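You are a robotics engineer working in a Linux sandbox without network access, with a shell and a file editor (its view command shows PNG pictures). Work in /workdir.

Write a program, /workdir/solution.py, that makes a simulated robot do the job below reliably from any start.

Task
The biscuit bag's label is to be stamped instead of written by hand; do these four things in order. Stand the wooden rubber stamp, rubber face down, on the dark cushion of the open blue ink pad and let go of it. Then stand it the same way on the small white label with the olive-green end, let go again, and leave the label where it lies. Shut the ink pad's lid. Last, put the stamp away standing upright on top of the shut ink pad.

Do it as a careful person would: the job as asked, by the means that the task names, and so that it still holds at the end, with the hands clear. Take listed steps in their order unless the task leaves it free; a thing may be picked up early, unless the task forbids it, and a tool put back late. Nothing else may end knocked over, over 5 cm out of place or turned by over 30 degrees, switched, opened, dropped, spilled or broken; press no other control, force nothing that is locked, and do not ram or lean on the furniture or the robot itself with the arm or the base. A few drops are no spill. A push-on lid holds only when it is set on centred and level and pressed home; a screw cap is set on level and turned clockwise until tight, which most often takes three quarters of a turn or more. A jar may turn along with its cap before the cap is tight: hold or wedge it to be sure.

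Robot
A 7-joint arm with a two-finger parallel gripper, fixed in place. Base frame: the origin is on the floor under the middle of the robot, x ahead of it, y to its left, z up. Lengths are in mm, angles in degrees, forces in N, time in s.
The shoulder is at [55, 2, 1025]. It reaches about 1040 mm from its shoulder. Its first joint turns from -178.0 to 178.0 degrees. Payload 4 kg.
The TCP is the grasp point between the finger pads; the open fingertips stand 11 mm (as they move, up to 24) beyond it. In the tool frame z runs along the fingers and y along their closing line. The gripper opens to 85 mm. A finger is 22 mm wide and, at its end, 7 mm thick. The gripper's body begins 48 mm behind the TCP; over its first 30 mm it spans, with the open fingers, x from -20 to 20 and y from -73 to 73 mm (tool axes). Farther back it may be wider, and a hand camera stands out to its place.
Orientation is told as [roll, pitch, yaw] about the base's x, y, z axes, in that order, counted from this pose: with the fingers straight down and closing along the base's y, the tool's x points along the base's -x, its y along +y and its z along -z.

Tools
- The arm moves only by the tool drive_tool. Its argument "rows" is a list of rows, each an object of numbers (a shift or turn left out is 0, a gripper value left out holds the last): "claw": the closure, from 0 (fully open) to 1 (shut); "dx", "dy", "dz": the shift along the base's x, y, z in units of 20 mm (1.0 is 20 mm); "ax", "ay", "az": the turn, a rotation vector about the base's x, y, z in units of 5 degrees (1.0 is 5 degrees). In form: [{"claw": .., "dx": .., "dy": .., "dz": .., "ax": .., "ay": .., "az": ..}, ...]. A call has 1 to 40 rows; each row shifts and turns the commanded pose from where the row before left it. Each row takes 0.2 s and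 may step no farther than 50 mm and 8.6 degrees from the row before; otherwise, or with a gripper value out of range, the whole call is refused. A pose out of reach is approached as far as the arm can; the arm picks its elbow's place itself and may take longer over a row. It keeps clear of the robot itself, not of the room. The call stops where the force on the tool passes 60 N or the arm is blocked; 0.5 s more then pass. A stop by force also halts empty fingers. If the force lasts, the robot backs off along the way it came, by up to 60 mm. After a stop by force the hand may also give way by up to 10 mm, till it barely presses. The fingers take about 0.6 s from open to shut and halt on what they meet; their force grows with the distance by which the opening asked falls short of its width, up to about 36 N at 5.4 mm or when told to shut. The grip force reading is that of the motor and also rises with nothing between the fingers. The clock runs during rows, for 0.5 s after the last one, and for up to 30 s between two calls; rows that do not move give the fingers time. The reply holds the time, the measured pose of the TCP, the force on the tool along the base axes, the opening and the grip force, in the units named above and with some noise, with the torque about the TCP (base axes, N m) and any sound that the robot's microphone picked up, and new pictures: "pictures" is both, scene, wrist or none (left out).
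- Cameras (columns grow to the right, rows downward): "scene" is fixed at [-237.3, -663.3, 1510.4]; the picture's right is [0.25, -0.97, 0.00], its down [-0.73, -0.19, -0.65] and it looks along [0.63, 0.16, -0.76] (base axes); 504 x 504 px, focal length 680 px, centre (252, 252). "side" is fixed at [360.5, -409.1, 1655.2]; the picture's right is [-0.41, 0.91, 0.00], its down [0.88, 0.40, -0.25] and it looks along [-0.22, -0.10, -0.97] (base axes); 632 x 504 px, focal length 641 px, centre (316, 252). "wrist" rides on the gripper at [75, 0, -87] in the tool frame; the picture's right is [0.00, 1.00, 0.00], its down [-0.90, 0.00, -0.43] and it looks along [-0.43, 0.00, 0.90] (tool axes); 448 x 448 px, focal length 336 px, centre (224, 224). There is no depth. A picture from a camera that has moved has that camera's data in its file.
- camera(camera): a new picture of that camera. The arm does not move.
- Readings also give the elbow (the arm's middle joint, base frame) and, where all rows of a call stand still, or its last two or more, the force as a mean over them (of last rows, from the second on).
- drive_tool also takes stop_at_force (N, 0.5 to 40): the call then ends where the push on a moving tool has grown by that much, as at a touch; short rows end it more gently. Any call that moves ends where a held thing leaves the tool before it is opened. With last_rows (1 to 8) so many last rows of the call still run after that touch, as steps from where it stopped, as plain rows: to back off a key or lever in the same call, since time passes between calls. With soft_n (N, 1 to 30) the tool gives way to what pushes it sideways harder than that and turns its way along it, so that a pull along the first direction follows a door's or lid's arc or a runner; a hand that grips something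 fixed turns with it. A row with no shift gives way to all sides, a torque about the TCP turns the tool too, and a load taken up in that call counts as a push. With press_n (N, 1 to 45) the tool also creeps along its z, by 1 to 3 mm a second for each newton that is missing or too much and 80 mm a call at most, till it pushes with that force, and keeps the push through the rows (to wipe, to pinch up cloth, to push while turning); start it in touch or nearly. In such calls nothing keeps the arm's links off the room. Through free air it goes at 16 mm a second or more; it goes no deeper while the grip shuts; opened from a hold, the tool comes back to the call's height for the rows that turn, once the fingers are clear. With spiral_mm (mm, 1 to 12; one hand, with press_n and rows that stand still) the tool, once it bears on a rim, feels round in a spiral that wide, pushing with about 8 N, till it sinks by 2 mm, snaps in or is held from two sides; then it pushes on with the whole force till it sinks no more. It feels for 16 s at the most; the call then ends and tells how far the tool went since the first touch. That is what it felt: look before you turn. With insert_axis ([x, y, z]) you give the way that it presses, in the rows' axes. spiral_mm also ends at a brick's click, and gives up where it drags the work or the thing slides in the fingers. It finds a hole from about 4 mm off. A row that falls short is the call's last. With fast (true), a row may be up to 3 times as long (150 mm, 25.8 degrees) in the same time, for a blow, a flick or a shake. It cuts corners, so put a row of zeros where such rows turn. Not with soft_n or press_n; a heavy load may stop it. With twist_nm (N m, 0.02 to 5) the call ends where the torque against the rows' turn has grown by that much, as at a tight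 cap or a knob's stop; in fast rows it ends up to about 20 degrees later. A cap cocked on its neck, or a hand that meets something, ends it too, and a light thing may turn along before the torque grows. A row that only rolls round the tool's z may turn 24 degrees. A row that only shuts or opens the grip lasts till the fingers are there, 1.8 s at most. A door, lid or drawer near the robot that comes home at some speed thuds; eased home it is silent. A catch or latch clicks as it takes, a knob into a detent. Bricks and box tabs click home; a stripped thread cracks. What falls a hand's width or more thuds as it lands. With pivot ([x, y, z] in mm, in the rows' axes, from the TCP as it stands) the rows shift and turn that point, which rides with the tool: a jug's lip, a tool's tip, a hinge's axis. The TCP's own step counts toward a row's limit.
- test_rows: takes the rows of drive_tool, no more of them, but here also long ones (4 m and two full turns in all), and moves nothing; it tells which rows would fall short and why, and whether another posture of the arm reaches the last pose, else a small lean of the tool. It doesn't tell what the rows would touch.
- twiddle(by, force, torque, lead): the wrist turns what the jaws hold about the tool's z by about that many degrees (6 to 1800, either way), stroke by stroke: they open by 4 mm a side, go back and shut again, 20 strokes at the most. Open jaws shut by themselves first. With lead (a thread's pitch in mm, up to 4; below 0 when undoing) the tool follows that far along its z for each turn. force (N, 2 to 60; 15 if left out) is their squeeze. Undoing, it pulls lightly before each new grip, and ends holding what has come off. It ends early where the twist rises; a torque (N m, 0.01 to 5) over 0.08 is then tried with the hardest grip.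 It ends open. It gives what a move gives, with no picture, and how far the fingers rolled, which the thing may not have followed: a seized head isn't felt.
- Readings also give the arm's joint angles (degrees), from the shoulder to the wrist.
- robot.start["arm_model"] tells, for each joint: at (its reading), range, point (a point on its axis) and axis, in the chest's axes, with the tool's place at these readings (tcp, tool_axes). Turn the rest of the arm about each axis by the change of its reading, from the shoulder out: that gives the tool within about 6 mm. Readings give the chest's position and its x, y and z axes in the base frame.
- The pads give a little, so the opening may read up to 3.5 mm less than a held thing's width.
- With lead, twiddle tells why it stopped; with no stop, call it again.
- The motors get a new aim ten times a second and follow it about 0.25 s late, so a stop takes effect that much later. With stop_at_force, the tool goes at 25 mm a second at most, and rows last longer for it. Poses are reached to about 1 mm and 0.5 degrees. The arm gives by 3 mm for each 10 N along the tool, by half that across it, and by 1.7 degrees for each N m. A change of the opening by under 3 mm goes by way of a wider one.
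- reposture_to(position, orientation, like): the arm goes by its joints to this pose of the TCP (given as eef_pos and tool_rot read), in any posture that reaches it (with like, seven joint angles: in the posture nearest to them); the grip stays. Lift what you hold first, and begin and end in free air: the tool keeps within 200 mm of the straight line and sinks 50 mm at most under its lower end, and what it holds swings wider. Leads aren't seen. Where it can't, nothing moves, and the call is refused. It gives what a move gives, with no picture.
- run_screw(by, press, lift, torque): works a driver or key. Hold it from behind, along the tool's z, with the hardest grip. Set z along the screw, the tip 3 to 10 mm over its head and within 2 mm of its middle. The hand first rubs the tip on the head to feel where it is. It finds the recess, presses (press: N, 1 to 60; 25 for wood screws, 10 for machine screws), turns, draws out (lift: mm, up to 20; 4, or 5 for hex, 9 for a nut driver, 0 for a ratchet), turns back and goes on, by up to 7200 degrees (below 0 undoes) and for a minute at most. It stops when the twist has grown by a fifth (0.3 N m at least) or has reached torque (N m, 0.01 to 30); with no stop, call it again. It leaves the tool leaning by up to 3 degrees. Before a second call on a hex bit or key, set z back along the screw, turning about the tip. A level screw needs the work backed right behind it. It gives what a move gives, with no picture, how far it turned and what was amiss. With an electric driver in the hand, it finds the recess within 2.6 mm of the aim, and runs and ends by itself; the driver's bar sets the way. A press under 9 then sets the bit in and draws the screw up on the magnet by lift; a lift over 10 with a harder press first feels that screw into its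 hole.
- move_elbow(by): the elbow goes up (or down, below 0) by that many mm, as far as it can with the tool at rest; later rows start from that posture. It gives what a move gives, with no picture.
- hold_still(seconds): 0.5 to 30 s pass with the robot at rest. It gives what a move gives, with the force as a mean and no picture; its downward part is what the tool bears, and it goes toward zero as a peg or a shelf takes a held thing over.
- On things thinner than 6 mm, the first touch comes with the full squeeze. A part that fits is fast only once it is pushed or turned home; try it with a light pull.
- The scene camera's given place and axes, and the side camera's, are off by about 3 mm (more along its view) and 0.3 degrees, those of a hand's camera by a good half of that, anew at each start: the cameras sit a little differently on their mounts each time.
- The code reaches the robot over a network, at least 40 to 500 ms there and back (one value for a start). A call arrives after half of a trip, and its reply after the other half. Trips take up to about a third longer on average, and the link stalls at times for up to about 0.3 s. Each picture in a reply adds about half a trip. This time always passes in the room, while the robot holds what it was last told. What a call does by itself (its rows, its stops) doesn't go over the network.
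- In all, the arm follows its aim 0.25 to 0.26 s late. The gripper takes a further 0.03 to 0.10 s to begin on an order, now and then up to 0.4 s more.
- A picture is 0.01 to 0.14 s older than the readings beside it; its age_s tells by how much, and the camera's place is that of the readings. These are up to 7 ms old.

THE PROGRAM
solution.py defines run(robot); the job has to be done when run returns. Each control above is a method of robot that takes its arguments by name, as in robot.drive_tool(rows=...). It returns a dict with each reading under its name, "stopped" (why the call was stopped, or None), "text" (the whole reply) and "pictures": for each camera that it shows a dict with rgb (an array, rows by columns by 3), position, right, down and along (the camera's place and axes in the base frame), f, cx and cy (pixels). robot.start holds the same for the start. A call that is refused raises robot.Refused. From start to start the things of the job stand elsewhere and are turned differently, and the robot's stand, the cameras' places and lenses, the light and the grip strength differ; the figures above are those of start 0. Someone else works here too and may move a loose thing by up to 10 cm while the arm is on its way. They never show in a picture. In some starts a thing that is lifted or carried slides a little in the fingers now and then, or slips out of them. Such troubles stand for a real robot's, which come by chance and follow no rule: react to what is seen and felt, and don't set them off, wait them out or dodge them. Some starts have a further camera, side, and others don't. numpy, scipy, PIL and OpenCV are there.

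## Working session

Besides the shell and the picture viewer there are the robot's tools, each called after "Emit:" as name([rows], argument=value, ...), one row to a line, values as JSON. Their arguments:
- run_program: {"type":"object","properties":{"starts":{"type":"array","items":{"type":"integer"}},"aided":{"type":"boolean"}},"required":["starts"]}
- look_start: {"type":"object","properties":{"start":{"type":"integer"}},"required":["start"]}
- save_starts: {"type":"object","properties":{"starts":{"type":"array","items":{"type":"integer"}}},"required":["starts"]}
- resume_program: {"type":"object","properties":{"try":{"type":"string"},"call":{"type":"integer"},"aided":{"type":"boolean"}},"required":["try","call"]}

Start 0 reads:
clock: 0.0
eef_pos: [-92.7, -450.3, 959.8]
tool_rot: [0.0, 0.0, 0.0]
wrist_force: [0.3, 0.1, -0.9]
moment: [0.0, 0.06, 0.04]
width: 85.3
grasp_force: 0.1
joint angles: [-107.8, 26.8, 1.7, 87.8, -0.9, 65.4, -70.3]
elbow: [0.7, -178.0, 1396.6]
chest position: [-0.0, 0.2, 1024.9]
chest axes: [[1.0, 0.0002, 0.0], [-0.0002, 1.0, 0.0], [0.0, 0.0, 1.0]]
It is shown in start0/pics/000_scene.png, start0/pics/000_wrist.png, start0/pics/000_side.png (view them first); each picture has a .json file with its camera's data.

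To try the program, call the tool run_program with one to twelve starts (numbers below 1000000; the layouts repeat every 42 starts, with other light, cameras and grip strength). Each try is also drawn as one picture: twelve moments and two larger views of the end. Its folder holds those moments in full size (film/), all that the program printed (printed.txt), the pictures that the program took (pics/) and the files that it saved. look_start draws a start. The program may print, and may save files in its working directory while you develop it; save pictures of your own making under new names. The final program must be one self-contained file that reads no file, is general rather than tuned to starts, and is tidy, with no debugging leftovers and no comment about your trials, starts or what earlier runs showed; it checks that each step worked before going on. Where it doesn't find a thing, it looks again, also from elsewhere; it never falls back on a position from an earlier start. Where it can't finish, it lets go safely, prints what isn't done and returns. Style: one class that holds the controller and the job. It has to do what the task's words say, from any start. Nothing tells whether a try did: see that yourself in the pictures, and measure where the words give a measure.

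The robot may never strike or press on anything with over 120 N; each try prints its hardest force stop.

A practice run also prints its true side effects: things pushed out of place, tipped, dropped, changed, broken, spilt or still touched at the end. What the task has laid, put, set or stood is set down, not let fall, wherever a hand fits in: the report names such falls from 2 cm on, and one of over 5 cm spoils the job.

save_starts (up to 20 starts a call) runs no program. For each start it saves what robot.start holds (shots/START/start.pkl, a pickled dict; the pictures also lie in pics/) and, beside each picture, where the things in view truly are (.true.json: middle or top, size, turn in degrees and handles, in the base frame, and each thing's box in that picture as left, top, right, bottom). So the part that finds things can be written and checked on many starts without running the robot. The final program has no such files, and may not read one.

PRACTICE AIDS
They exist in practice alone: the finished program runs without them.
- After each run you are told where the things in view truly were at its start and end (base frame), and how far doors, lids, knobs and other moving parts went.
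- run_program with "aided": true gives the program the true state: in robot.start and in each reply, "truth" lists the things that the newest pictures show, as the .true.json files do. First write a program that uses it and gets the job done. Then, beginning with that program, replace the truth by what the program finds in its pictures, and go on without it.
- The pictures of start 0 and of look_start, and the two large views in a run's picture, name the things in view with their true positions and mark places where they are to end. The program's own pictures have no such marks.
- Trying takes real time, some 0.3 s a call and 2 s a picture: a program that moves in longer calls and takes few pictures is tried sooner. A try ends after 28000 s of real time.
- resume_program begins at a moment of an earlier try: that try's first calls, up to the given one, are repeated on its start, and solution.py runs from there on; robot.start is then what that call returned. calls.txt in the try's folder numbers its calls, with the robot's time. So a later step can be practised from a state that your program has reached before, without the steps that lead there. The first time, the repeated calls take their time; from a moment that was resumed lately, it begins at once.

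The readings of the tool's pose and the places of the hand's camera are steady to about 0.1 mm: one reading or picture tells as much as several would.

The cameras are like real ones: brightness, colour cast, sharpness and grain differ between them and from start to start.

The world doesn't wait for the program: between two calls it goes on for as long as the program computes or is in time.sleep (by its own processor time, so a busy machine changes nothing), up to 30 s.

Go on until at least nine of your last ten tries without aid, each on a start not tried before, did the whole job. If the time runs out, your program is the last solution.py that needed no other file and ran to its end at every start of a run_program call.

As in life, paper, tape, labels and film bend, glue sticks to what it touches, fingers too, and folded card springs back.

```bash
cd /workdir; ls -laR . | head -50; cat start0/pics/*.json; nproc; python3 --version
```

```text
.:
total 16
drwxr-xr-x  4 agent agent 4096 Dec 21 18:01 .
drwxr-xr-x 22 root  root  4096 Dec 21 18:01 ..
drwxr-xr-x  2 agent agent 4096 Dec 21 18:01 pics
drwxr-xr-x  3 agent agent 4096 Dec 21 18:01 start0

./pics:
total 8
drwxr-xr-x 2 agent agent 4096 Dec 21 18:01 .
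drwxr-xr-x 4 agent agent 4096 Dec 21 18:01 ..

./start0:
total 12
drwxr-xr-x 3 agent agent 4096 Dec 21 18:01 .
drwxr-xr-x 4 agent agent 4096 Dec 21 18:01 ..
drwxr-xr-x 2 agent agent 4096 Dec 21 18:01 pics

./start0/pics:
total 876
drwxr-xr-x 2 agent agent   4096 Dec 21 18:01 .
drwxr-xr-x 3 agent agent   4096 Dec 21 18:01 ..
-rw-r--r-- 1 agent agent    198 Jan  1  1970 000_scene.json
-rw-r--r-- 1 agent agent 296909 Jan  1  1970 000_scene.png
-rw-r--r-- 1 agent agent    197 Jan  1  1970 000_side.json
-rw-r--r-- 1 agent agent 353944 Jan  1  1970 000_side.png
-rw-r--r-- 1 agent agent    196 Jan  1  1970 000_wrist.json
-rw-r--r-- 1 agent agent 219274 Jan  1  1970 000_wrist.png
{"position": [-237.3, -663.3, 1510.4], "right": [0.2464, -0.9692, 0.0], "down": [-0.7343, -0.1867, -0.6526], "along": [0.6325, 0.1608, -0.7577], "f": 679.9, "cx": 252.0, "cy": 252.0, "age_s": 0.043}{"position": [360.5, -409.1, 1655.2], "right": [-0.4119, 0.9112, 0.0], "down": [0.8831, 0.3992, -0.2467], "along": [-0.2248, -0.1016, -0.9691], "f": 640.7, "cx": 316.0, "cy": 252.0, "age_s": 0.042}{"position": [-168.0, -449.1, 1048.5], "right": [0.0012, 1.0, 0.0003], "down": [0.9031, -0.0012, 0.4294], "along": [0.4294, -0.0003, -0.9031], "f": 336.3, "cx": 224.0, "cy": 224.0, "age_s": 0.043}2
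Python 3.13.15
```

View /workdir/start0/pics/000_scene.png

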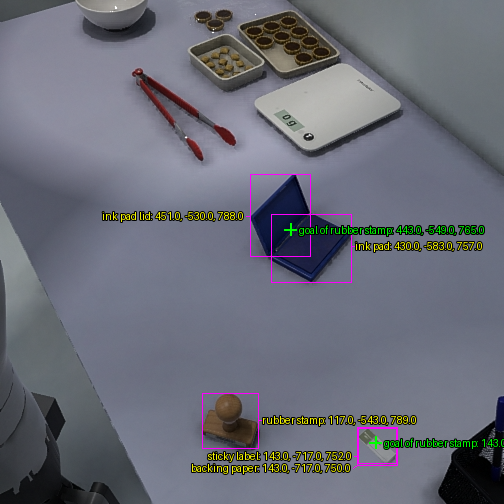

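View /workdir/start0/pics/000_wrist.png

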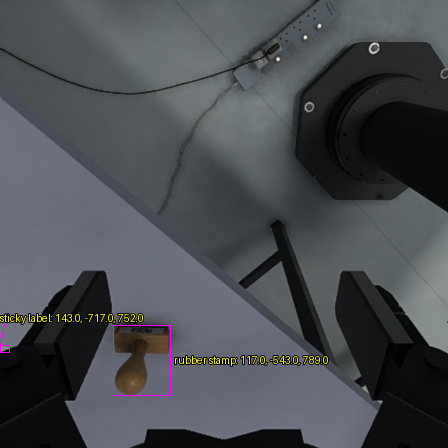

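View /workdir/start0/pics/000_side.png

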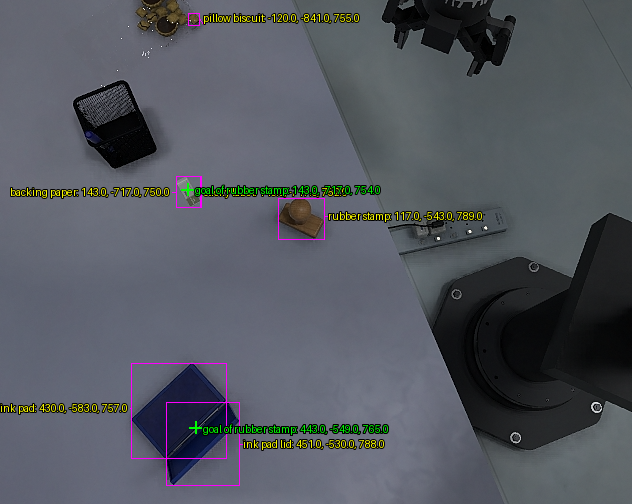

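Emit:
save_starts(starts=[0,1,2,3,4,5,6,7,8,9,10,11,12,13,14,15,16,17,18,19])

```text
shots/0: start.pkl, pics/000_scene.true.json, pics/000_wrist.true.json, pics/000_side.true.json
shots/1: start.pkl, pics/000_scene.true.json, pics/000_wrist.true.json, pics/000_side.true.json
shots/2: start.pkl, pics/000_scene.true.json, pics/000_wrist.true.json, pics/000_side.true.json
shots/3: start.pkl, pics/000_scene.true.json, pics/000_wrist.true.json, pics/000_side.true.json
shots/4: start.pkl, pics/000_scene.true.json, pics/000_wrist.true.json, pics/000_side.true.json
shots/5: start.pkl, pics/000_scene.true.json, pics/000_wrist.true.json, pics/000_side.true.json
shots/6: start.pkl, pics/000_scene.true.json, pics/000_wrist.true.json, pics/000_side.true.json
shots/7: start.pkl, pics/000_scene.true.json, pics/000_wrist.true.json, pics/000_side.true.json
shots/8: start.pkl, pics/000_scene.true.json, pics/000_wrist.true.json, pics/000_side.true.json
shots/9: start.pkl, pics/000_scene.true.json, pics/000_wrist.true.json, pics/000_side.true.json
shots/10: start.pkl, pics/000_scene.true.json, pics/000_wrist.true.json, pics/000_side.true.json
shots/11: start.pkl, pics/000_scene.true.json, pics/000_wrist.true.json, pics/000_side.true.json
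shots/12: start.pkl, pics/000_scene.true.json, pics/000_wrist.true.json, pics/000_side.true.json
shots/13: start.pkl, pics/000_scene.true.json, pics/000_wrist.true.json, pics/000_side.true.json
shots/14: start.pkl, pics/000_scene.true.json, pics/000_wrist.true.json, pics/000_side.true.json
shots/15: start.pkl, pics/000_scene.true.json, pics/000_wrist.true.json, pics/000_side.true.json
shots/16: start.pkl, pics/000_scene.true.json, pics/000_wrist.true.json, pics/000_side.true.json
shots/17: start.pkl, pics/000_scene.true.json, pics/000_wrist.true.json, pics/000_side.true.json
shots/18: start.pkl, pics/000_scene.true.json, pics/000_wrist.true.json, pics/000_side.true.json
shots/19: start.pkl, pics/000_scene.true.json, pics/000_wrist.true.json, pics/000_side.true.json
```

```bash
cd /workdir; ls shots/0/pics shots/1/pics; cat shots/0/pics/000_scene.true.json; echo; cat shots/0/pics/000_side.true.json; echo; python3 -c "
import pickle
d=pickle.load(open('shots/0/start.pkl','rb'))
for k,v in d.items():
    if k=='pictures':
        for c,p in v.items(): print(c,{a:(b if a!='rgb' else b.shape) for a,b in p.items()})
    else: print(k,repr(v))
"
```

```text
shots/0/pics:
000_scene.json
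000_scene.png
000_scene.true.json
000_side.json
000_side.png
000_side.true.json
000_wrist.json
000_wrist.png
000_wrist.true.json

shots/1/pics:
000_scene.json
000_scene.png
000_scene.true.json
000_side.json
000_side.png
000_side.true.json
000_wrist.json
000_wrist.png
000_wrist.true.json
{"time_s": 0.0, "things": [{"name": "rubber stamp", "centre": [117.0, -543.0, 789.0], "size": [62.0, 32.0, 78.0], "yaw": -92.0, "tilt": 0, "foot_top_z": [750.0, 828.0], "handles": [[117.0, -543.0, 811.0]], "box": [202, 393, 258, 448]}, {"name": "ink pad", "centre": [430.0, -583.0, 757.0], "size": [110.0, 70.0, 14.0], "yaw": -22.0, "tilt": 0, "foot_top_z": [750.0, 764.0], "box": [271, 214, 351, 282]}, {"name": "sticky label", "centre": [143.0, -717.0, 752.0], "size": [45.0, 17.0, 3.0], "yaw": -125.0, "tilt": 0, "foot_top_z": [750.0, 754.0], "box": [358, 428, 396, 463]}, {"name": "ink pad lid", "centre": [451.0, -530.0, 788.0], "moves": "turns", "axis": [-0.93, 0.37, 0.0], "pivot": [443.0, -549.0, 758.0], "now": 115.1, "shut_open": [0.0, 180.0], "box": [250, 174, 310, 256]}, {"name": "backing paper", "centre": [143.0, -717.0, 750.0], "size": [47.0, 19.0, 0.0], "yaw": -125.0, "tilt": 0, "foot_top_z": [750.0, 750.0], "box": [357, 427, 397, 465]}, {"name": "pillow biscuit", "centre": [-120.0, -841.0, 755.0], "size": [16.0, 13.0, 10.0], "yaw": -114.0, "tilt": 0, "foot_top_z": [750.0, 760.0]}]}
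{"time_s": 0.0, "things": [{"name": "rubber stamp", "centre": [117.0, -543.0, 789.0], "size": [62.0, 32.0, 78.0], "yaw": -92.0, "tilt": 0, "foot_top_z": [750.0, 828.0], "handles": [[117.0, -543.0, 811.0]], "box": [278, 198, 324, 239]}, {"name": "ink pad", "centre": [430.0, -583.0, 757.0], "size": [110.0, 70.0, 14.0], "yaw": -22.0, "tilt": 0, "foot_top_z": [750.0, 764.0], "box": [131, 363, 226, 458]}, {"name": "sticky label", "centre": [143.0, -717.0, 752.0], "size": [45.0, 17.0, 3.0], "yaw": -125.0, "tilt": 0, "foot_top_z": [750.0, 754.0], "box": [176, 176, 200, 207]}, {"name": "ink pad lid", "centre": [451.0, -530.0, 788.0], "moves": "turns", "axis": [-0.93, 0.37, 0.0], "pivot": [443.0, -549.0, 758.0], "now": 115.1, "shut_open": [0.0, 180.0], "box": [166, 402, 239, 485]}, {"name": "backing paper", "centre": [143.0, -717.0, 750.0], "size": [47.0, 19.0, 0.0], "yaw": -125.0, "tilt": 0, "foot_top_z": [750.0, 750.0], "box": [176, 176, 201, 207]}, {"name": "pillow biscuit", "centre": [-120.0, -841.0, 755.0], "size": [16.0, 13.0, 10.0], "yaw": -114.0, "tilt": 0, "foot_top_z": [750.0, 760.0], "box": [188, 13, 199, 25]}]}
stopped None
text 'clock: 0.0\neef_pos: [-92.7, -450.3, 959.8]\ntool_rot: [0.0, 0.0, 0.0]\nwrist_force: [0.3, 0.1, -0.9]\nmoment: [0.0, 0.06, 0.04]\nwidth: 85.3\ngrasp_force: 0.1\njoint angles: [-107.8, 26.8, 1.7, 87.8, -0.9, 65.4, -70.3]\nelbow: [0.7, -178.0, 1396.6]\nchest position: [-0.0, 0.2, 1024.9]\nchest axes: [[1.0, 0.0002, 0.0], [-0.0002, 1.0, 0.0], [0.0, 0.0, 1.0]]'
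clock 0.0
eef_pos [-92.7, -450.3, 959.8]
tool_rot [0.0, 0.0, 0.0]
wrist_force [0.3, 0.1, -0.9]
moment [0.0, 0.06, 0.04]
width 85.3
grasp_force 0.1
joint angles [-107.8, 26.8, 1.7, 87.8, -0.9, 65.4, -70.3]
elbow [0.7, -178.0, 1396.6]
chest position [-0.0, 0.2, 1024.9]
chest axes [[1.0, 0.0002, 0.0], [-0.0002, 1.0, 0.0], [0.0, 0.0, 1.0]]
scene {'position': array([-237.3, -663.3, 1510.4]), 'right': array([ 0.2464, -0.9692,  0.    ]), 'down': array([-0.7343, -0.1867, -0.6526]), 'along': array([ 0.6325,  0.1608, -0.7577]), 'f': 679.9, 'cx': 252.0, 'cy': 252.0, 'age_s': 0.043, 'rgb': (504, 504, 3)}
wrist {'position': array([-168. , -449.1, 1048.5]), 'right': array([1.2e-03, 1.0e+00, 3.0e-04]), 'down': array([ 0.9031, -0.0012,  0.4294]), 'along': array([ 4.294e-01, -3.000e-04, -9.031e-01]), 'f': 336.3, 'cx': 224.0, 'cy': 224.0, 'age_s': 0.043, 'rgb': (448, 448, 3)}
side {'position': array([ 360.5, -409.1, 1655.2]), 'right': array([-0.4119,  0.9112,  0.    ]), 'down': array([ 0.8831,  0.3992, -0.2467]), 'along': array([-0.2248, -0.1016, -0.9691]), 'f': 640.7, 'cx': 316.0, 'cy': 252.0, 'age_s': 0.042, 'rgb': (504, 632, 3)}
arm_model {'at': [-107.77, 26.76, 1.74, 87.84, -0.86, 65.42, -70.31], 'range': [[-175.0, 175.0], [-126.0, 126.0], [-175.0, 175.0], [2.0, 145.0], [-175.0, 175.0], [-117.0, 117.0], [-175.0, 175.0]], 'point': [[60.0, 0.0, -128.4], [54.9, 1.6, 0.0], [19.9, -86.6, 187.9], [-3.0, -178.9, 375.6], [-60.8, -359.5, 288.8], [-93.1, -450.2, 244.8], [-92.9, -450.3, 77.3]], 'axis': [[0.0, 0.0, 1.0], [0.9523, -0.3052, 0.0], [0.1374, 0.4287, -0.8929], [0.9436, -0.3309, -0.0137], [0.3063, 0.8562, 0.416], [0.9416, -0.3369, 0.0], [0.0, 0.0, 1.0]], 'slides': [False, False, False, False, False, False, False], 'tcp': [-92.9, -450.3, -64.7], 'tool_axes': [[-1.0, -0.0001, 0.0], [-0.0001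, 1.0, 0.0], [0.0, 0.0, -1.0]]}
```

Emit:
save_starts(starts=[20,21,22,23,24,25,26,27,28,29,30,31,32,33,34,35,36,37,38,39])

```text
shots/20: start.pkl, pics/000_scene.true.json, pics/000_wrist.true.json, pics/000_side.true.json
shots/21: start.pkl, pics/000_scene.true.json, pics/000_wrist.true.json, pics/000_side.true.json
shots/22: start.pkl, pics/000_scene.true.json, pics/000_wrist.true.json, pics/000_side.true.json
shots/23: start.pkl, pics/000_scene.true.json, pics/000_wrist.true.json, pics/000_side.true.json
shots/24: start.pkl, pics/000_scene.true.json, pics/000_wrist.true.json, pics/000_side.true.json
shots/25: start.pkl, pics/000_scene.true.json, pics/000_wrist.true.json, pics/000_side.true.json
shots/26: start.pkl, pics/000_scene.true.json, pics/000_wrist.true.json, pics/000_side.true.json
shots/27: start.pkl, pics/000_scene.true.json, pics/000_wrist.true.json, pics/000_side.true.json
shots/28: start.pkl, pics/000_scene.true.json, pics/000_wrist.true.json, pics/000_side.true.json
shots/29: start.pkl, pics/000_scene.true.json, pics/000_wrist.true.json, pics/000_side.true.json
shots/30: start.pkl, pics/000_scene.true.json, pics/000_wrist.true.json, pics/000_side.true.json
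shots/31: start.pkl, pics/000_scene.true.json, pics/000_wrist.true.json, pics/000_side.true.json
shots/32: start.pkl, pics/000_scene.true.json, pics/000_wrist.true.json, pics/000_side.true.json
shots/33: start.pkl, pics/000_scene.true.json, pics/000_wrist.true.json, pics/000_side.true.json
shots/34: start.pkl, pics/000_scene.true.json, pics/000_wrist.true.json, pics/000_side.true.json
shots/35: start.pkl, pics/000_scene.true.json, pics/000_wrist.true.json, pics/000_side.true.json
shots/36: start.pkl, pics/000_scene.true.json, pics/000_wrist.true.json, pics/000_side.true.json
shots/37: start.pkl, pics/000_scene.true.json, pics/000_wrist.true.json, pics/000_side.true.json
shots/38: start.pkl, pics/000_scene.true.json, pics/000_wrist.true.json, pics/000_side.true.json
shots/39: start.pkl, pics/000_scene.true.json, pics/000_wrist.true.json, pics/000_side.true.json
```

```bash
cd /workdir; mkdir -p dev; cat > dev/summ.py <<'E'
import pickle,json,glob,sys
import numpy as np
for s in sorted(int(x.split('/')[1]) for x in glob.glob('shots/*/start.pkl')):
    d=pickle.load(open(f'shots/{s}/start.pkl','rb'))
    th={}
    for f in glob.glob(f'shots/{s}/pics/*.true.json'):
        for t in json.load(open(f))['things']: th[t['name']]=t
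    print(s,list(d['pictures']),d['eef_pos'],d['tool_rot'],d['chest position'],d['joint angles'])
    for n,t in th.items():
        print('    ',n,{k:v for k,v in t.items() if k not in('name','box')})
E
python3 dev/summ.py | head -150
```

```text
0 ['scene', 'wrist', 'side'] [-92.7, -450.3, 959.8] [0.0, 0.0, 0.0] [-0.0, 0.2, 1024.9] [-107.8, 26.8, 1.7, 87.8, -0.9, 65.4, -70.3]
     rubber stamp {'centre': [117.0, -543.0, 789.0], 'size': [62.0, 32.0, 78.0], 'yaw': -92.0, 'tilt': 0, 'foot_top_z': [750.0, 828.0], 'handles': [[117.0, -543.0, 811.0]]}
     ink pad {'centre': [430.0, -583.0, 757.0], 'size': [110.0, 70.0, 14.0], 'yaw': -22.0, 'tilt': 0, 'foot_top_z': [750.0, 764.0]}
     sticky label {'centre': [143.0, -717.0, 752.0], 'size': [45.0, 17.0, 3.0], 'yaw': -125.0, 'tilt': 0, 'foot_top_z': [750.0, 754.0]}
     ink pad lid {'centre': [451.0, -530.0, 788.0], 'moves': 'turns', 'axis': [-0.93, 0.37, 0.0], 'pivot': [443.0, -549.0, 758.0], 'now': 115.1, 'shut_open': [0.0, 180.0]}
     backing paper {'centre': [143.0, -717.0, 750.0], 'size': [47.0, 19.0, 0.0], 'yaw': -125.0, 'tilt': 0, 'foot_top_z': [750.0, 750.0]}
     pillow biscuit {'centre': [-120.0, -841.0, 755.0], 'size': [16.0, 13.0, 10.0], 'yaw': -114.0, 'tilt': 0, 'foot_top_z': [750.0, 760.0]}
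1 ['scene', 'wrist', 'side'] [468.0, -276.2, 1045.2] [0.0, 0.0, 0.0] [0.0, -0.1, 1024.6] [-16.5, 26.9, 29.4, 74.2, -13.0, 82.2, -135.0]
     rubber stamp {'centre': [60.0, -482.0, 789.0], 'size': [62.0, 32.0, 78.0], 'yaw': -26.0, 'tilt': 0, 'foot_top_z': [750.0, 828.0], 'handles': [[60.0, -482.0, 811.0]]}
     ink pad {'centre': [384.0, -805.0, 757.0], 'size': [110.0, 70.0, 14.0], 'yaw': -42.0, 'tilt': 0, 'foot_top_z': [750.0, 764.0]}
     sticky label {'centre': [63.0, -706.0, 752.0], 'size': [45.0, 17.0, 3.0], 'yaw': 76.0, 'tilt': 0, 'foot_top_z': [750.0, 754.0]}
     ink pad lid {'centre': [422.0, -763.0, 788.0], 'moves': 'turns', 'axis': [-0.74, 0.67, 0.0], 'pivot': [408.0, -778.0, 758.0], 'now': 115.1, 'shut_open': [0.0, 180.0]}
     tongs {'centre': [655.0, -335.0, 765.0], 'size': [269.0, 45.0, 30.0], 'yaw': -129.0, 'tilt': 0, 'foot_top_z': [750.0, 780.0], 'handles': [[663.0, -302.0, 765.0]]}
     pillow biscuit {'centre': [800.0, -343.0, 759.0], 'size': [16.0, 13.0, 10.0], 'yaw': -46.0, 'tilt': 0, 'foot_top_z': [754.0, 764.0]}
     kitchen scale tare button {'centre': [624.0, -568.0, 769.0], 'handles': [[624.0, -568.0, 771.0]], 'moves': 'slides', 'axis': [0.0, 0.0, -1.0], 'now': -0.0, 'shut_open': [0.0, 2.0]}
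2 ['scene', 'wrist', 'side'] [97.6, -462.3, 1039.1] [-0.1, 0.0, 0.0] [0.1, 0.1, 1024.8] [-83.1, 21.7, 3.6, 80.6, -1.3, 77.7, -93.2]
     rubber stamp {'centre': [43.0, -477.0, 789.0], 'size': [62.0, 32.0, 78.0], 'yaw': -121.0, 'tilt': 0, 'foot_top_z': [750.0, 828.0], 'handles': [[43.0, -477.0, 811.0]]}
     ink pad {'centre': [342.0, -538.0, 757.0], 'size': [110.0, 70.0, 14.0], 'yaw': -73.0, 'tilt': 0, 'foot_top_z': [750.0, 764.0]}
     sticky label {'centre': [-5.0, -725.0, 752.0], 'size': [45.0, 17.0, 3.0], 'yaw': -171.0, 'tilt': 0, 'foot_top_z': [750.0, 754.0]}
     ink pad lid {'centre': [397.0, -521.0, 788.0], 'moves': 'turns', 'axis': [-0.29, 0.96, 0.0], 'pivot': [376.0, -527.0, 758.0], 'now': 115.1, 'shut_open': [0.0, 180.0]}
     blue marker pen {'centre': [190.0, -725.0, 822.0], 'size': [11.0, 10.0, 130.0], 'yaw': -102.0, 'tilt': 164, 'foot_top_z': [758.0, 887.0]}
     mesh pen holder {'centre': [151.0, -725.0, 796.0], 'size': [80.0, 80.0, 92.0], 'yaw': -131.0, 'tilt': 0, 'foot_top_z': [750.0, 842.0]}
     backing paper {'centre': [-5.0, -725.0, 750.0], 'size': [47.0, 19.0, 0.0], 'yaw': -171.0, 'tilt': 0, 'foot_top_z': [750.0, 750.0]}
3 ['scene', 'wrist', 'side'] [291.1, -355.8, 1056.4] [0.0, 0.0, 0.0] [-0.0, 0.1, 1024.7] [-56.3, 16.0, 1.2, 85.5, -0.3, 78.4, -122.5]
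     rubber stamp {'centre': [469.0, -374.0, 789.0], 'size': [62.0, 32.0, 78.0], 'yaw': 94.0, 'tilt': 0, 'foot_top_z': [750.0, 828.0], 'handles': [[469.0, -374.0, 811.0]]}
     ink pad {'centre': [390.0, -224.0, 757.0], 'size': [110.0, 70.0, 14.0], 'yaw': -103.0, 'tilt': 0, 'foot_top_z': [750.0, 764.0]}
     sticky label {'centre': [494.0, -563.0, 752.0], 'size': [45.0, 17.0, 3.0], 'yaw': 66.0, 'tilt': 0, 'foot_top_z': [750.0, 754.0]}
     ink pad lid {'centre': [446.0, -237.0, 788.0], 'moves': 'turns', 'axis': [0.23, 0.97, 0.0], 'pivot': [425.0, -232.0, 758.0], 'now': 115.1, 'shut_open': [0.0, 180.0]}
     backing paper {'centre': [494.0, -563.0, 750.0], 'size': [47.0, 19.0, 0.0], 'yaw': 66.0, 'tilt': 0, 'foot_top_z': [750.0, 750.0]}
4 ['scene', 'wrist', 'side'] [390.3, -320.0, 959.9] [0.0, 0.0, 0.0] [-0.0, -0.2, 1024.9] [-40.8, 24.8, 5.1, 91.1, -2.4, 64.2, -133.5]
     rubber stamp {'centre': [62.0, -466.0, 789.0], 'size': [62.0, 32.0, 78.0], 'yaw': -65.0, 'tilt': 0, 'foot_top_z': [750.0, 828.0], 'handles': [[62.0, -466.0, 811.0]]}
     ink pad {'centre': [238.0, -432.0, 757.0], 'size': [110.0, 70.0, 14.0], 'yaw': -52.0, 'tilt': 0, 'foot_top_z': [750.0, 764.0]}
     sticky label {'centre': [15.0, -644.0, 752.0], 'size': [45.0, 17.0, 3.0], 'yaw': 21.0, 'tilt': 0, 'foot_top_z': [750.0, 754.0]}
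     ink pad lid {'centre': [283.0, -396.0, 788.0], 'moves': 'turns', 'axis': [-0.61, 0.79, 0.0], 'pivot': [267.0, -409.0, 758.0], 'now': 115.1, 'shut_open': [0.0, 180.0]}
     tongs {'centre': [584.0, -265.0, 765.0], 'size': [269.0, 45.0, 30.0], 'yaw': -129.0, 'tilt': 0, 'foot_top_z': [750.0, 780.0], 'handles': [[593.0, -231.0, 765.0]]}
     pillow biscuit {'centre': [745.0, -256.0, 759.0], 'size': [16.0, 13.0, 10.0], 'yaw': -15.0, 'tilt': 0, 'foot_top_z': [754.0, 764.0]}
     kitchen scale {'centre': [654.0, -513.0, 759.0], 'size': [170.0, 220.0, 18.0], 'yaw': -131.0, 'tilt': 0, 'foot_top_z': [750.0, 768.0]}
     pillow biscuit dish {'centre': [739.0, -300.0, 764.0], 'size': [130.0, 100.0, 28.0], 'yaw': -130.0, 'tilt': 0, 'foot_top_z': [750.0, 778.0]}
5 ['scene', 'wrist', 'side'] [418.6, -346.5, 951.3] [0.0, 0.0, 0.0] [0.0, 0.1, 1024.8] [-42.1, 30.1, 3.3, 83.9, -1.8, 66.0, -134.3]
     rubber stamp {'centre': [70.0, -541.0, 789.0], 'size': [62.0, 32.0, 78.0], 'yaw': 83.0, 'tilt': 0, 'foot_top_z': [750.0, 828.0], 'handles': [[70.0, -541.0, 811.0]]}
     ink pad {'centre': [367.0, -566.0, 757.0], 'size': [110.0, 70.0, 14.0], 'yaw': 100.0, 'tilt': 0, 'foot_top_z': [750.0, 764.0]}
     sticky label {'centre': [46.0, -688.0, 752.0], 'size': [45.0, 17.0, 3.0], 'yaw': -133.0, 'tilt': 0, 'foot_top_z': [750.0, 754.0]}
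     ink pad lid {'centre': [311.0, -576.0, 788.0], 'moves': 'turns', 'axis': [0.17, -0.99, 0.0], 'pivot': [332.0, -572.0, 758.0], 'now': 115.1, 'shut_open': [0.0, 180.0]}
     tongs {'centre': [619.0, -300.0, 765.0], 'size': [269.0, 45.0, 30.0], 'yaw': -129.0, 'tilt': 0, 'foot_top_z': [750.0, 780.0], 'handles': [[628.0, -266.0, 765.0]]}
     kitchen scale tare button {'centre': [589.0, -533.0, 769.0], 'handles': [[589.0, -533.0, 771.0]], 'moves': 'slides', 'axis': [0.0, 0.0, -1.0], 'now': -0.0, 'shut_open': [0.0, 2.0]}
     pillow biscuit {'centre': [783.0, -362.0, 759.0], 'size': [16.0, 13.0, 10.0], 'yaw': 30.0, 'tilt': 0, 'foot_top_z': [754.0, 764.0]}
     kitchen scale {'centre': [690.0, -548.0, 759.0], 'size': [170.0, 220.0, 18.0], 'yaw': -131.0, 'tilt': 0, 'foot_top_z': [750.0, 768.0]}
     pillow biscuit dish {'centre': [774.0, -336.0, 764.0], 'size': [130.0, 100.0, 28.0], 'yaw': -130.0, 'tilt': 0, 'foot_top_z': [750.0, 778.0]}
6 ['scene', 'wrist', 'side'] [-63.3, -446.2, 1007.0] [0.0, 0.0, 0.0] [-0.1, -0.1, 1024.9] [-104.9, 22.8, 1.1, 84.9, -0.4, 72.2, -73.9]
     rubber stamp {'centre': [21.0, -473.0, 789.0], 'size': [62.0, 32.0, 78.0], 'yaw': -168.0, 'tilt': 0, 'foot_top_z': [750.0, 828.0], 'handles': [[21.0, -473.0, 811.0]]}
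     ink pad {'centre': [89.0, -554.0, 757.0], 'size': [110.0, 70.0, 14.0], 'yaw': 136.0, 'tilt': 0, 'foot_top_z': [750.0, 764.0]}
     sticky label {'centre': [51.0, -718.0, 752.0], 'size': [45.0, 17.0, 3.0], 'yaw': 22.0, 'tilt': 0, 'foot_top_z': [750.0, 754.0]}
     ink pad lid {'centre': [49.0, -595.0, 788.0], 'moves': 'turns', 'axis': [0.71, -0.7, 0.0], 'pivot': [64.0, -580.0, 758.0], 'now': 115.1, 'shut_open': [0.0, 180.0]}
     backing paper {'centre': [51.0, -718.0, 750.0], 'size': [47.0, 19.0, 0.0], 'yaw': 22.0, 'tilt': 0, 'foot_top_z': [750.0, 750.0]}
     blue marker pen {'centre': [154.0, -761.0, 822.0], 'size': [11.0, 10.0, 130.0], 'yaw': -102.0, 'tilt': 164, 'foot_top_z': [758.0, 887.0]}
     mesh pen holder {'centre': [115.0, -762.0, 796.0], 'size': [80.0, 80.0, 92.0], 'yaw': -131.0, 'tilt': 0, 'foot_top_z': [750.0, 842.0]}
7 ['scene', 'wrist', 'side'] [478.9, -256.9, 1024.8] [0.0, 0.0, 0.0] [-0.0, -0.0, 1025.0] [-11.0, 27.9, 34.0, 77.5, -15.4, 79.2, -135.3]
     rubber stamp {'centre': [423.0, -333.0, 789.0], 'size': [62.0, 32.0, 78.0], 'yaw': -85.0, 'tilt': 0, 'foot_top_z': [750.0, 828.0], 'handles': [[423.0, -333.0, 811.0]]}
     ink pad {'centre': [573.0, -262.0, 757.0], 'size': [110.0, 70.0, 14.0], 'yaw': -19.0, 'tilt': 0, 'foot_top_z': [750.0, 764.0]}
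     sticky label {'centre': [461.0, -509.0, 752.0], 'size': [45.0, 17.0, 3.0], 'yaw': 97.0, 'tilt': 0, 'foot_top_z': [750.0, 754.0]}
     ink pad lid {'centre': [592.0, -208.0, 788.0], 'moves': 'turns', 'axis': [-0.94, 0.33, 0.0], 'pivot': [585.0, -228.0, 758.0], 'now': 115.1, 'shut_open': [0.0, 180.0]}
     blue marker pen {'centre': [596.0, -552.0, 822.0], 'size': [11.0, 10.0, 130.0], 'yaw': -57.0, 'tilt': 164, 'foot_top_z': [758.0, 887.0]}
     backing paper {'centre': [461.0, -509.0, 750.0], 'size': [47.0, 19.0, 0.0], 'yaw': 97.0, 'tilt': 0, 'foot_top_z': [750.0, 750.0]}
     mesh pen holder {'centre': [570.0, -580.0, 796.0], 'size': [80.0, 80.0, 92.0], 'yaw': -86.0, 'tilt': 0, 'foot_top_z': [750.0, 842.0]}
     blue marker cap {'centre': [596.0, -568.0, 768.0], 'size': [10.0, 10.0, 27.0], 'yaw': -57.0, 'tilt': 164, 'foot_top_z': [753.0, 783.0]}
8 ['scene', 'wrist', 'side'] [271.2, -371.5, 1016.9] [0.0, 0.0, 0.0] [0.0, 0.2, 1025.0] [-60.4, 17.8, 0.3, 90.5, -0.1, 71.7, -119.3]
     rubber stamp {'centre': [64.0, -524.0, 789.0], 'size': [62.0, 32.0, 78.0], 'yaw': 158.0, 'tilt': 0, 'foot_top_z': [750.0, 828.0], 'handles': [[64.0, -524.0, 811.0]]}
     ink pad {'centre': [251.0, -403.0, 757.0], 'size': [110.0, 70.0, 14.0], 'yaw': 2.0, 'tilt': 0, 'foot_top_z': [750.0, 764.0]}
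     sticky label {'centre': [-8.0, -735.0, 752.0], 'size': [45.0, 17.0, 3.0], 'yaw': 164.0, 'tilt': 0, 'foot_top_z': [750.0, 754.0]}
     ink pad lid {'centre': [249.0, -346.0, 788.0], 'moves': 'turns', 'axis': [-1.0, -0.03, 0.0], 'pivot': [250.0, -367.0, 758.0], 'now': 115.1, 'shut_open': [0.0, 180.0]}
     kitchen scale tare button {'centre': [589.0, -533.0, 769.0], 'handles': [[589.0, -533.0, 771.0]], 'moves': 'slides', 'axis': [0.0, 0.0, -1.0], 'now': -0.0, 'shut_open': [0.0, 2.0]}
     tongs {'centre': [619.0, -300.0, 765.0], 'size': [269.0, 45.0, 30.0], 'yaw': -129.0, 'tilt': 0, 'foot_top_z': [750.0, 780.0], 'handles': [[628.0, -266.0, 765.0]]}
     blue marker pen {'centre': [152.0, -763.0, 822.0], 'size': [11.0, 10.0, 130.0], 'yaw': -102.0, 'tilt': 164, 'foot_top_z': [758.0, 887.0]}
9 ['scene', 'wrist', 'side'] [-125.6, -354.7, 1055.7] [0.0, 0.0, 0.0] [0.0, -0.1, 1024.7] [-116.1, 12.8, 2.2, 90.0, -0.5, 77.2, -61.7]
     rubber stamp {'centre': [142.0, -586.0, 789.0], 'size': [62.0, 32.0, 78.0], 'yaw': 33.0, 'tilt': 0, 'foot_top_z': [750.0, 828.0], 'handles': [[142.0, -586.0, 811.0]]}
     ink pad {'centre': [273.0, -706.0, 757.0], 'size': [110.0, 70.0, 14.0], 'yaw': -47.0, 'tilt': 0, 'foot_top_z': [750.0, 764.0]}
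     sticky label {'centre': [170.0, -846.0, 752.0], 'size': [45.0, 17.0, 3.0], 'yaw': 78.0, 'tilt': 0, 'foot_top_z': [750.0, 754.0]}
     ink pad lid {'centre': [315.0, -667.0, 788.0], 'moves': 'turns', 'axis': [-0.68, 0.74, 0.0], 'pivot': [300.0, -682.0, 758.0], 'now': 115.1, 'shut_open': [0.0, 180.0]}
10 ['scene', 'wrist', 'side'] [518.5, -163.1, 963.5] [0.0, -0.1, 0.0] [0.0, -0.1, 1024.8] [6.8, 31.9, 43.0, 86.3, -22.5, 70.6, -140.7]
     rubber stamp {'centre': [381.0, -356.0, 789.0], 'size': [62.0, 32.0, 78.0], 'yaw': 64.0, 'tilt': 0, 'foot_top_z': [750.0, 828.0], 'handles': [[381.0, -356.0, 811.0]]}
     ink pad {'centre': [659.0, -108.0, 757.0], 'size': [110.0, 70.0, 14.0], 'yaw': 66.0, 'tilt': 0, 'foot_top_z': [750.0, 764.0]}
     sticky label {'centre': [499.0, -584.0, 752.0], 'size': [45.0, 17.0, 3.0], 'yaw': -152.0, 'tilt': 0, 'foot_top_z': [750.0, 754.0]}
     ink pad lid {'centre': [607.0, -84.0, 788.0], 'moves': 'turns', 'axis': [-0.41, -0.91, 0.0], 'pivot': [626.0, -93.0, 758.0], 'now': 115.1, 'shut_open': [0.0, 180.0]}
     kitchen scale tare button {'centre': [793.0, 39.0, 769.0], 'handles': [[793.0, 39.0, 771.0]], 'moves': 'slides', 'axis': [0.0, 0.0, -1.0], 'now': -0.0, 'shut_open': [0.0, 2.0]}
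     blue marker pen {'centre': [646.0, -519.0, 822.0], 'size': [11.0, 10.0, 130.0], 'yaw': -57.0, 'tilt': 164, 'foot_top_z': [758.0, 887.0]}
     mesh pen holder {'centre': [620.0, -546.0, 796.0], 'size': [80.0, 80.0, 92.0], 'yaw': -86.0, 'tilt': 0, 'foot_top_z': [750.0, 842.0]}
11 ['scene', 'wrist', 'side'] [376.4, -391.9, 976.0] [0.0, 0.0, 0.0] [-0.1, 0.0, 1024.8] [-48.9, 29.5, 3.9, 80.1, -2.0, 70.4, -127.1]
     rubber stamp {'centre': [30.0, -447.0, 789.0], 'size': [62.0, 32.0, 78.0], 'yaw': 114.0, 'tilt': 0, 'foot_top_z': [750.0, 828.0], 'handles': [[30.0, -447.0, 811.0]]}
     ink pad {'centre': [342.0, -549.0, 757.0], 'size': [110.0, 70.0, 14.0], 'yaw': -29.0, 'tilt': 0, 'foot_top_z': [750.0, 764.0]}
     sticky label {'centre': [7.0, -711.0, 752.0], 'size': [45.0, 17.0, 3.0], 'yaw': 104.0, 'tilt': 0, 'foot_top_z': [750.0, 754.0]}
     ink pad lid {'centre': [369.0, -499.0, 788.0], 'moves': 'turns', 'axis': [-0.88, 0.48, 0.0], 'pivot': [359.0, -518.0, 758.0], 'now': 115.1, 'shut_open': [0.0, 180.0]}
     kitchen scale tare button {'centre': [589.0, -533.0, 769.0], 'handles': [[589.0, -533.0, 771.0]], 'moves': 'slides', 'axis': [0.0, 0.0, -1.0], 'now': -0.0, 'shut_open': [0.0, 2.0]}
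     tongs {'centre': [619.0, -300.0, 765.0], 'size': [269.0, 45.0, 30.0], 'yaw': -129.0, 'tilt': 0, 'foot_top_z': [750.0, 780.0], 'handles': [[628.0, -266.0, 765.0]]}
     kitchen scale {'centre': [690.0, -548.0, 759.0], 'size': [170.0, 220.0, 18.0], 'yaw': -131.0, 'tilt': 0, 'foot_top_z': [750.0, 768.0]}
     pillow biscuit {'centre': [765.0, -344.0, 759.0], 'size': [16.0, 13.0, 10.0], 'yaw': -10.0, 'tilt': 0, 'foot_top_z': [754.0, 764.0]}
     blue marker pen {'centre': [156.0, -758.0, 822.0], 'size': [11.0, 10.0, 130.0], 'yaw': -102.0, 'tilt': 164, 'foot_top_z': [758.0, 887.0]}
12 ['scene', 'wrist', 'side'] [-129.4, -441.3, 1002.4] [0.0, 0.0, 0.0] [0.0, 0.0, 1024.6] [-112.2, 25.3, 1.9, 82.0, -0.8, 72.8, -65.8]
     rubber stamp {'centre': [61.0, -486.0, 789.0], 'size': [62.0, 32.0, 78.0], 'yaw': 79.0, 'tilt': 0, 'foot_top_z': [750.0, 828.0], 'handles': [[61.0, -486.0, 811.0]]}
     ink pad {'centre': [332.0, -374.0, 757.0], 'size': [110.0, 70.0, 14.0], 'yaw': -113.0, 'tilt': 0, 'foot_top_z': [750.0, 764.0]}
     sticky label {'centre': [26.0, -741.0, 752.0], 'size': [45.0, 17.0, 3.0], 'yaw': 50.0, 'tilt': 0, 'foot_top_z': [750.0, 754.0]}
     ink pad lid {'centre': [385.0, -396.0, 788.0], 'moves': 'turns', 'axis': [0.38, 0.92, 0.0], 'pivot': [366.0, -388.0, 758.0], 'now': 115.1, 'shut_open': [0.0, 180.0]}
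     backing paper {'centre': [26.0, -741.0, 750.0], 'size': [47.0, 19.0, 0.0], 'yaw': 50.0, 'tilt': 0, 'foot_top_z': [750.0, 750.0]}
     pillow biscuit {'centre': [-156.0, -805.0, 755.0], 'size': [16.0, 13.0, 10.0], 'yaw': -114.0, 'tilt': 0, 'foot_top_z': [750.0, 760.0]}
13 ['scene', 'wrist', 'side'] [177.6, -390.7, 1044.6] [0.0, 0.0, 0.0] [0.0, 0.1, 1024.9] [-73.3, 14.3, 0.1, 90.2, 0.0, 75.5, -106.5]
     rubber stamp {'centre': [10.0, -544.0, 789.0], 'size': [62.0, 32.0, 78.0], 'yaw': -78.0, 'tilt': 0, 'foot_top_z': [750.0, 828.0], 'handles': [[10.0, -544.0, 811.0]]}
     ink pad {'centre': [141.0, -507.0, 757.0], 'size': [110.0, 70.0, 14.0], 'yaw': 6.0, 'tilt': 0, 'foot_top_z': [750.0, 764.0]}
     sticky label {'centre': [70.0, -733.0, 752.0], 'size': [45.0, 17.0, 3.0], 'yaw': -112.0, 'tilt': 0, 'foot_top_z': [750.0, 754.0]}
     ink pad lid {'centre': [135.0, -450.0, 788.0], 'moves': 'turns', 'axis': [-0.99, -0.11, 0.0], 'pivot': [137.0, -471.0, 758.0], 'now': 115.1, 'shut_open': [0.0, 180.0]}
14 ['scene', 'wrist', 'side'] [376.6, -263.6, 1022.6] [0.0, 0.0, 0.0] [-0.1, 0.0, 1024.8] [-29.0, 15.6, 14.4, 92.9, -4.0, 72.0, -135.9]
     rubber stamp {'centre': [16.0, -489.0, 789.0], 'size': [62.0, 32.0, 78.0], 'yaw': 169.0, 'tilt': 0, 'foot_top_z': [750.0, 828.0], 'handles': [[16.0, -489.0, 811.0]]}
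     ink pad {'centre': [284.0, -442.0, 757.0], 'size': [110.0, 70.0, 14.0], 'yaw': -125.0, 'tilt': 0, 'foot_top_z': [750.0, 764.0]}
     sticky label {'centre': [93.0, -691.0, 752.0], 'size': [45.0, 17.0, 3.0], 'yaw': 57.0, 'tilt': 0, 'foot_top_z': [750.0, 754.0]}
     ink pad lid {'centre': [331.0, -475.0, 788.0], 'moves': 'turns', 'axis': [0.57, 0.82, 0.0], 'pivot': [314.0, -462.0, 758.0], 'now': 115.1, 'shut_open': [0.0, 180.0]}
     tongs {'centre': [584.0, -265.0, 765.0], 'size': [269.0, 45.0, 30.0], 'yaw': -129.0, 'tilt': 0, 'foot_top_z': [750.0, 780.0], 'handles': [[593.0, -231.0, 765.0]]}
     kitchen scale tare button {'centre': [553.0, -498.0, 769.0], 'handles': [[553.0, -498.0, 771.0]], 'moves': 'slides', 'axis': [0.0, 0.0, -1.0], 'now': -0.0, 'shut_open': [0.0, 2.0]}
     pillow biscuit {'centre': [729.0, -309.0, 759.0], 'size': [16.0, 13.0, 10.0], 'yaw': -10.0, 'tilt': 0, 'foot_top_z': [754.0, 764.0]}
15 ['scene', 'wrist', 'side'] [314.6, -335.3, 1047.0] [0.0, 0.0, 0.0] [-0.1, -0.1, 1024.8] [-52.7, 15.9, 0.4, 87.5, -0.1, 76.6, -126.9]
     rubber stamp {'centre': [18.0, -541.0, 789.0], 'size': [62.0, 32.0, 78.0], 'yaw': 144.0, 'tilt': 0, 'foot_top_z': [750.0, 828.0], 'handles': [[18.0, -541.0, 811.0]]}
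     ink pad {'centre': [243.0, -541.0, 757.0], 'size': [110.0, 70.0, 14.0], 'yaw': 70.0, 'tilt': 0, 'foot_top_z': [750.0, 764.0]}
     sticky label {'centre': [68.0, -670.0, 752.0], 'size': [45.0, 17.0, 3.0], 'yaw': 168.0, 'tilt': 0, 'foot_top_z': [750.0, 754.0]}
     ink pad lid {'centre': [189.0, -521.0, 788.0], 'moves': 'turns', 'axis': [-0.34, -0.94, 0.0], 'pivot': [209.0, -528.0, 758.0], 'now': 115.1, 'shut_open': [0.0, 180.0]}
     tongs {'centre': [619.0, -300.0, 765.0], 'size': [269.0, 45.0, 30.0], 'yaw': -129.0, 'tilt': 0, 'foot_top_z': [750.0, 780.0], 'handles': [[628.0, -266.0, 765.0]]}
     kitchen scale tare button {'centre': [588.0, -533.0, 769.0], 'handles': [[588.0, -533.0, 771.0]], 'moves': 'slides', 'axis': [0.0, 0.0, -1.0], 'now': -0.0, 'shut_open': [0.0, 2.0]}
16 ['scene', 'wrist', 'side'] [483.7, 220.8, 1026.9] [0.0, 0.0, -0.1] [0.0, 0.0, 1024.7] [9.4, 27.0, -28.9, 78.4, 12.9, 77.9, 141.6]
     rubber stamp {'centre': [335.0, -377.0, 789.0], 'size': [62.0, 32.0, 78.0], 'yaw': 13.0, 'tilt': 0, 'foot_top_z': [750.0, 828.0], 'handles': [[335.0, -377.0, 811.0]]}
     ink pad {'centre': [792.0, -128.0, 757.0], 'size': [110.0, 70.0, 14.0], 'yaw': 4.0, 'tilt': 0, 'foot_top_z': [750.0, 764.0]}
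     sticky label {'centre': [507.0, -486.0, 752.0], 'size': [45.0, 17.0, 3.0], 'yaw': -80.0, 'tilt': 0, 'foot_top_z': [750.0, 754.0]}
     ink pad lid {'centre': [787.0, -71.0, 788.0], 'moves': 'turns', 'axis': [-1.0, -0.07, 0.0], 'pivot': [789.0, -92.0, 758.0], 'now': 115.1, 'shut_open': [0.0, 180.0]}
     tongs {'centre': [650.0, 225.0, 765.0], 'size': [269.0, 45.0, 30.0], 'yaw': -84.0, 'tilt': 0, 'foot_top_z': [750.0, 780.0], 'handles': [[632.0, 256.0, 765.0]]}
     pillow biscuit {'centre': [816.0, 273.0, 759.0], 'size': [16.0, 13.0, 10.0], 'yaw': -40.0, 'tilt': 0, 'foot_top_z': [754.0, 764.0]}
     pillow biscuit dish {'centre': [785.0, 310.0, 764.0], 'size': [130.0, 100.0, 28.0], 'yaw': -85.0, 'tilt': 0, 'foot_top_z': [750.0, 778.0]}
17 ['scene', 'wrist', 'side'] [359.8, -225.1, 1006.3] [0.0, 0.0, 0.0] [0.1, 0.1, 1024.7] [-21.2, 11.6, 19.4, 101.6, -4.2, 67.5, -138.2]
     rubber stamp {'centre': [127.0, -489.0, 789.0], 'size': [62.0, 32.0, 78.0], 'yaw': -18.0, 'tilt': 0, 'foot_top_z': [750.0, 828.0], 'handles': [[127.0, -489.0, 811.0]]}
     ink pad {'centre': [279.0, -375.0, 757.0], 'size': [110.0, 70.0, 14.0], 'yaw': 86.0, 'tilt': 0, 'foot_top_z': [750.0, 764.0]}
     sticky label {'centre': [29.0, -719.0, 752.0], 'size': [45.0, 17.0, 3.0], 'yaw': -42.0, 'tilt': 0, 'foot_top_z': [750.0, 754.0]}
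     ink pad lid {'centre': [222.0, -370.0, 788.0], 'moves': 'turns', 'axis': [-0.08, -1.0, 0.0], 'pivot': [243.0, -372.0, 758.0], 'now': 115.1, 'shut_open': [0.0, 180.0]}
     tongs {'centre': [619.0, -229.0, 765.0], 'size': [269.0, 45.0, 30.0], 'yaw': -129.0, 'tilt': 0, 'foot_top_z': [750.0, 780.0], 'handles': [[628.0, -195.0, 765.0]]}
     kitchen scale tare button {'centre': [589.0, -462.0, 769.0], 'handles': [[589.0, -462.0, 771.0]], 'moves': 'slides', 'axis': [0.0, 0.0, -1.0], 'now': -0.0, 'shut_open': [0.0, 2.0]}
     pillow biscuit {'centre': [731.0, -277.0, 759.0], 'size': [16.0, 13.0, 10.0], 'yaw': -20.0, 'tilt': 0, 'foot_top_z': [754.0, 764.0]}
18 ['scene', 'wrist', 'side'] [515.2, -173.3, 983.0] [0.0, 0.0, 0.0] [-0.0, 0.0, 1024.9] [5.1, 30.7, 42.4, 84.0, -21.1, 73.4, -140.7]
     rubber stamp {'centre': [387.0, -310.0, 789.0], 'size': [62.0, 32.0, 78.0], 'yaw': 101.0, 'tilt': 0, 'foot_top_z': [750.0, 828.0], 'handles': [[387.0, -310.0, 811.0]]}
     ink pad {'centre': [752.0, -294.0, 757.0], 'size': [110.0, 70.0, 14.0], 'yaw': -172.0, 'tilt': 0, 'foot_top_z': [750.0, 764.0]}
     sticky label {'centre': [487.0, -548.0, 752.0], 'size': [45.0, 17.0, 3.0], 'yaw': 24.0, 'tilt': 0, 'foot_top_z': [750.0, 754.0]}
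     ink pad lid {'centre': [760.0, -351.0, 788.0], 'moves': 'turns', 'axis': [0.99, 0.15, 0.0], 'pivot': [757.0, -330.0, 758.0], 'now': 115.1, 'shut_open': [0.0, 180.0]}
     kitchen scale tare button {'centre': [743.0, 39.0, 769.0], 'handles': [[743.0, 39.0, 771.0]], 'moves': 'slides', 'axis': [0.0, 0.0, -1.0], 'now': -0.0, 'shut_open': [0.0, 2.0]}
     blue marker pen {'centre': [596.0, -547.0, 822.0], 'size': [11.0, 10.0, 130.0], 'yaw': -57.0, 'tilt': 164, 'foot_top_z': [758.0, 887.0]}
     backing paper {'centre': [487.0, -548.0, 750.0], 'size': [47.0, 19.0, 0.0], 'yaw': 24.0, 'tilt': 0, 'foot_top_z': [750.0, 750.0]}
     mesh pen holder {'centre': [570.0, -575.0, 796.0], 'size': [80.0, 80.0, 92.0], 'yaw': -86.0, 'tilt': 0, 'foot_top_z': [750.0, 842.0]}
19 ['scene', 'wrist', 'side'] [192.5, -417.6, 1006.1] [0.0, 0.0, 0.0] [0.1, -0.0, 1024.8] [-72.1, 19.7, 0.8, 89.9, -0.3, 70.4, -107.1]
     rubber stamp {'centre': [59.0, -494.0, 789.0], 'size': [62.0, 32.0, 78.0], 'yaw': 34.0, 'tilt': 0, 'foot_top_z': [750.0, 828.0], 'handles': [[59.0, -494.0, 811.0]]}Traceback (most recent call last):
  File "/workdir/dev/summ.py", line 8, in <module>
    print(s,list(d['pictures']),d['eef_pos'],d['tool_rot'],d['chest position'],d['joint angles'])
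    ~~~~~^^^^^^^^^^^^^^^^^^^^^^^^^^^^^^^^^^^^^^^^^^^^^^^^^^^^^^^^^^^^^^^^^^^^^^^^^^^^^^^^^^^^^^^^
BrokenPipeError: [Errno 32] Broken pipe
```

Emit:
save_starts(starts=[40,41])

```text
shots/40: start.pkl, pics/000_scene.true.json, pics/000_wrist.true.json, pics/000_side.true.json
shots/41: start.pkl, pics/000_scene.true.json, pics/000_wrist.true.json, pics/000_side.true.json
```

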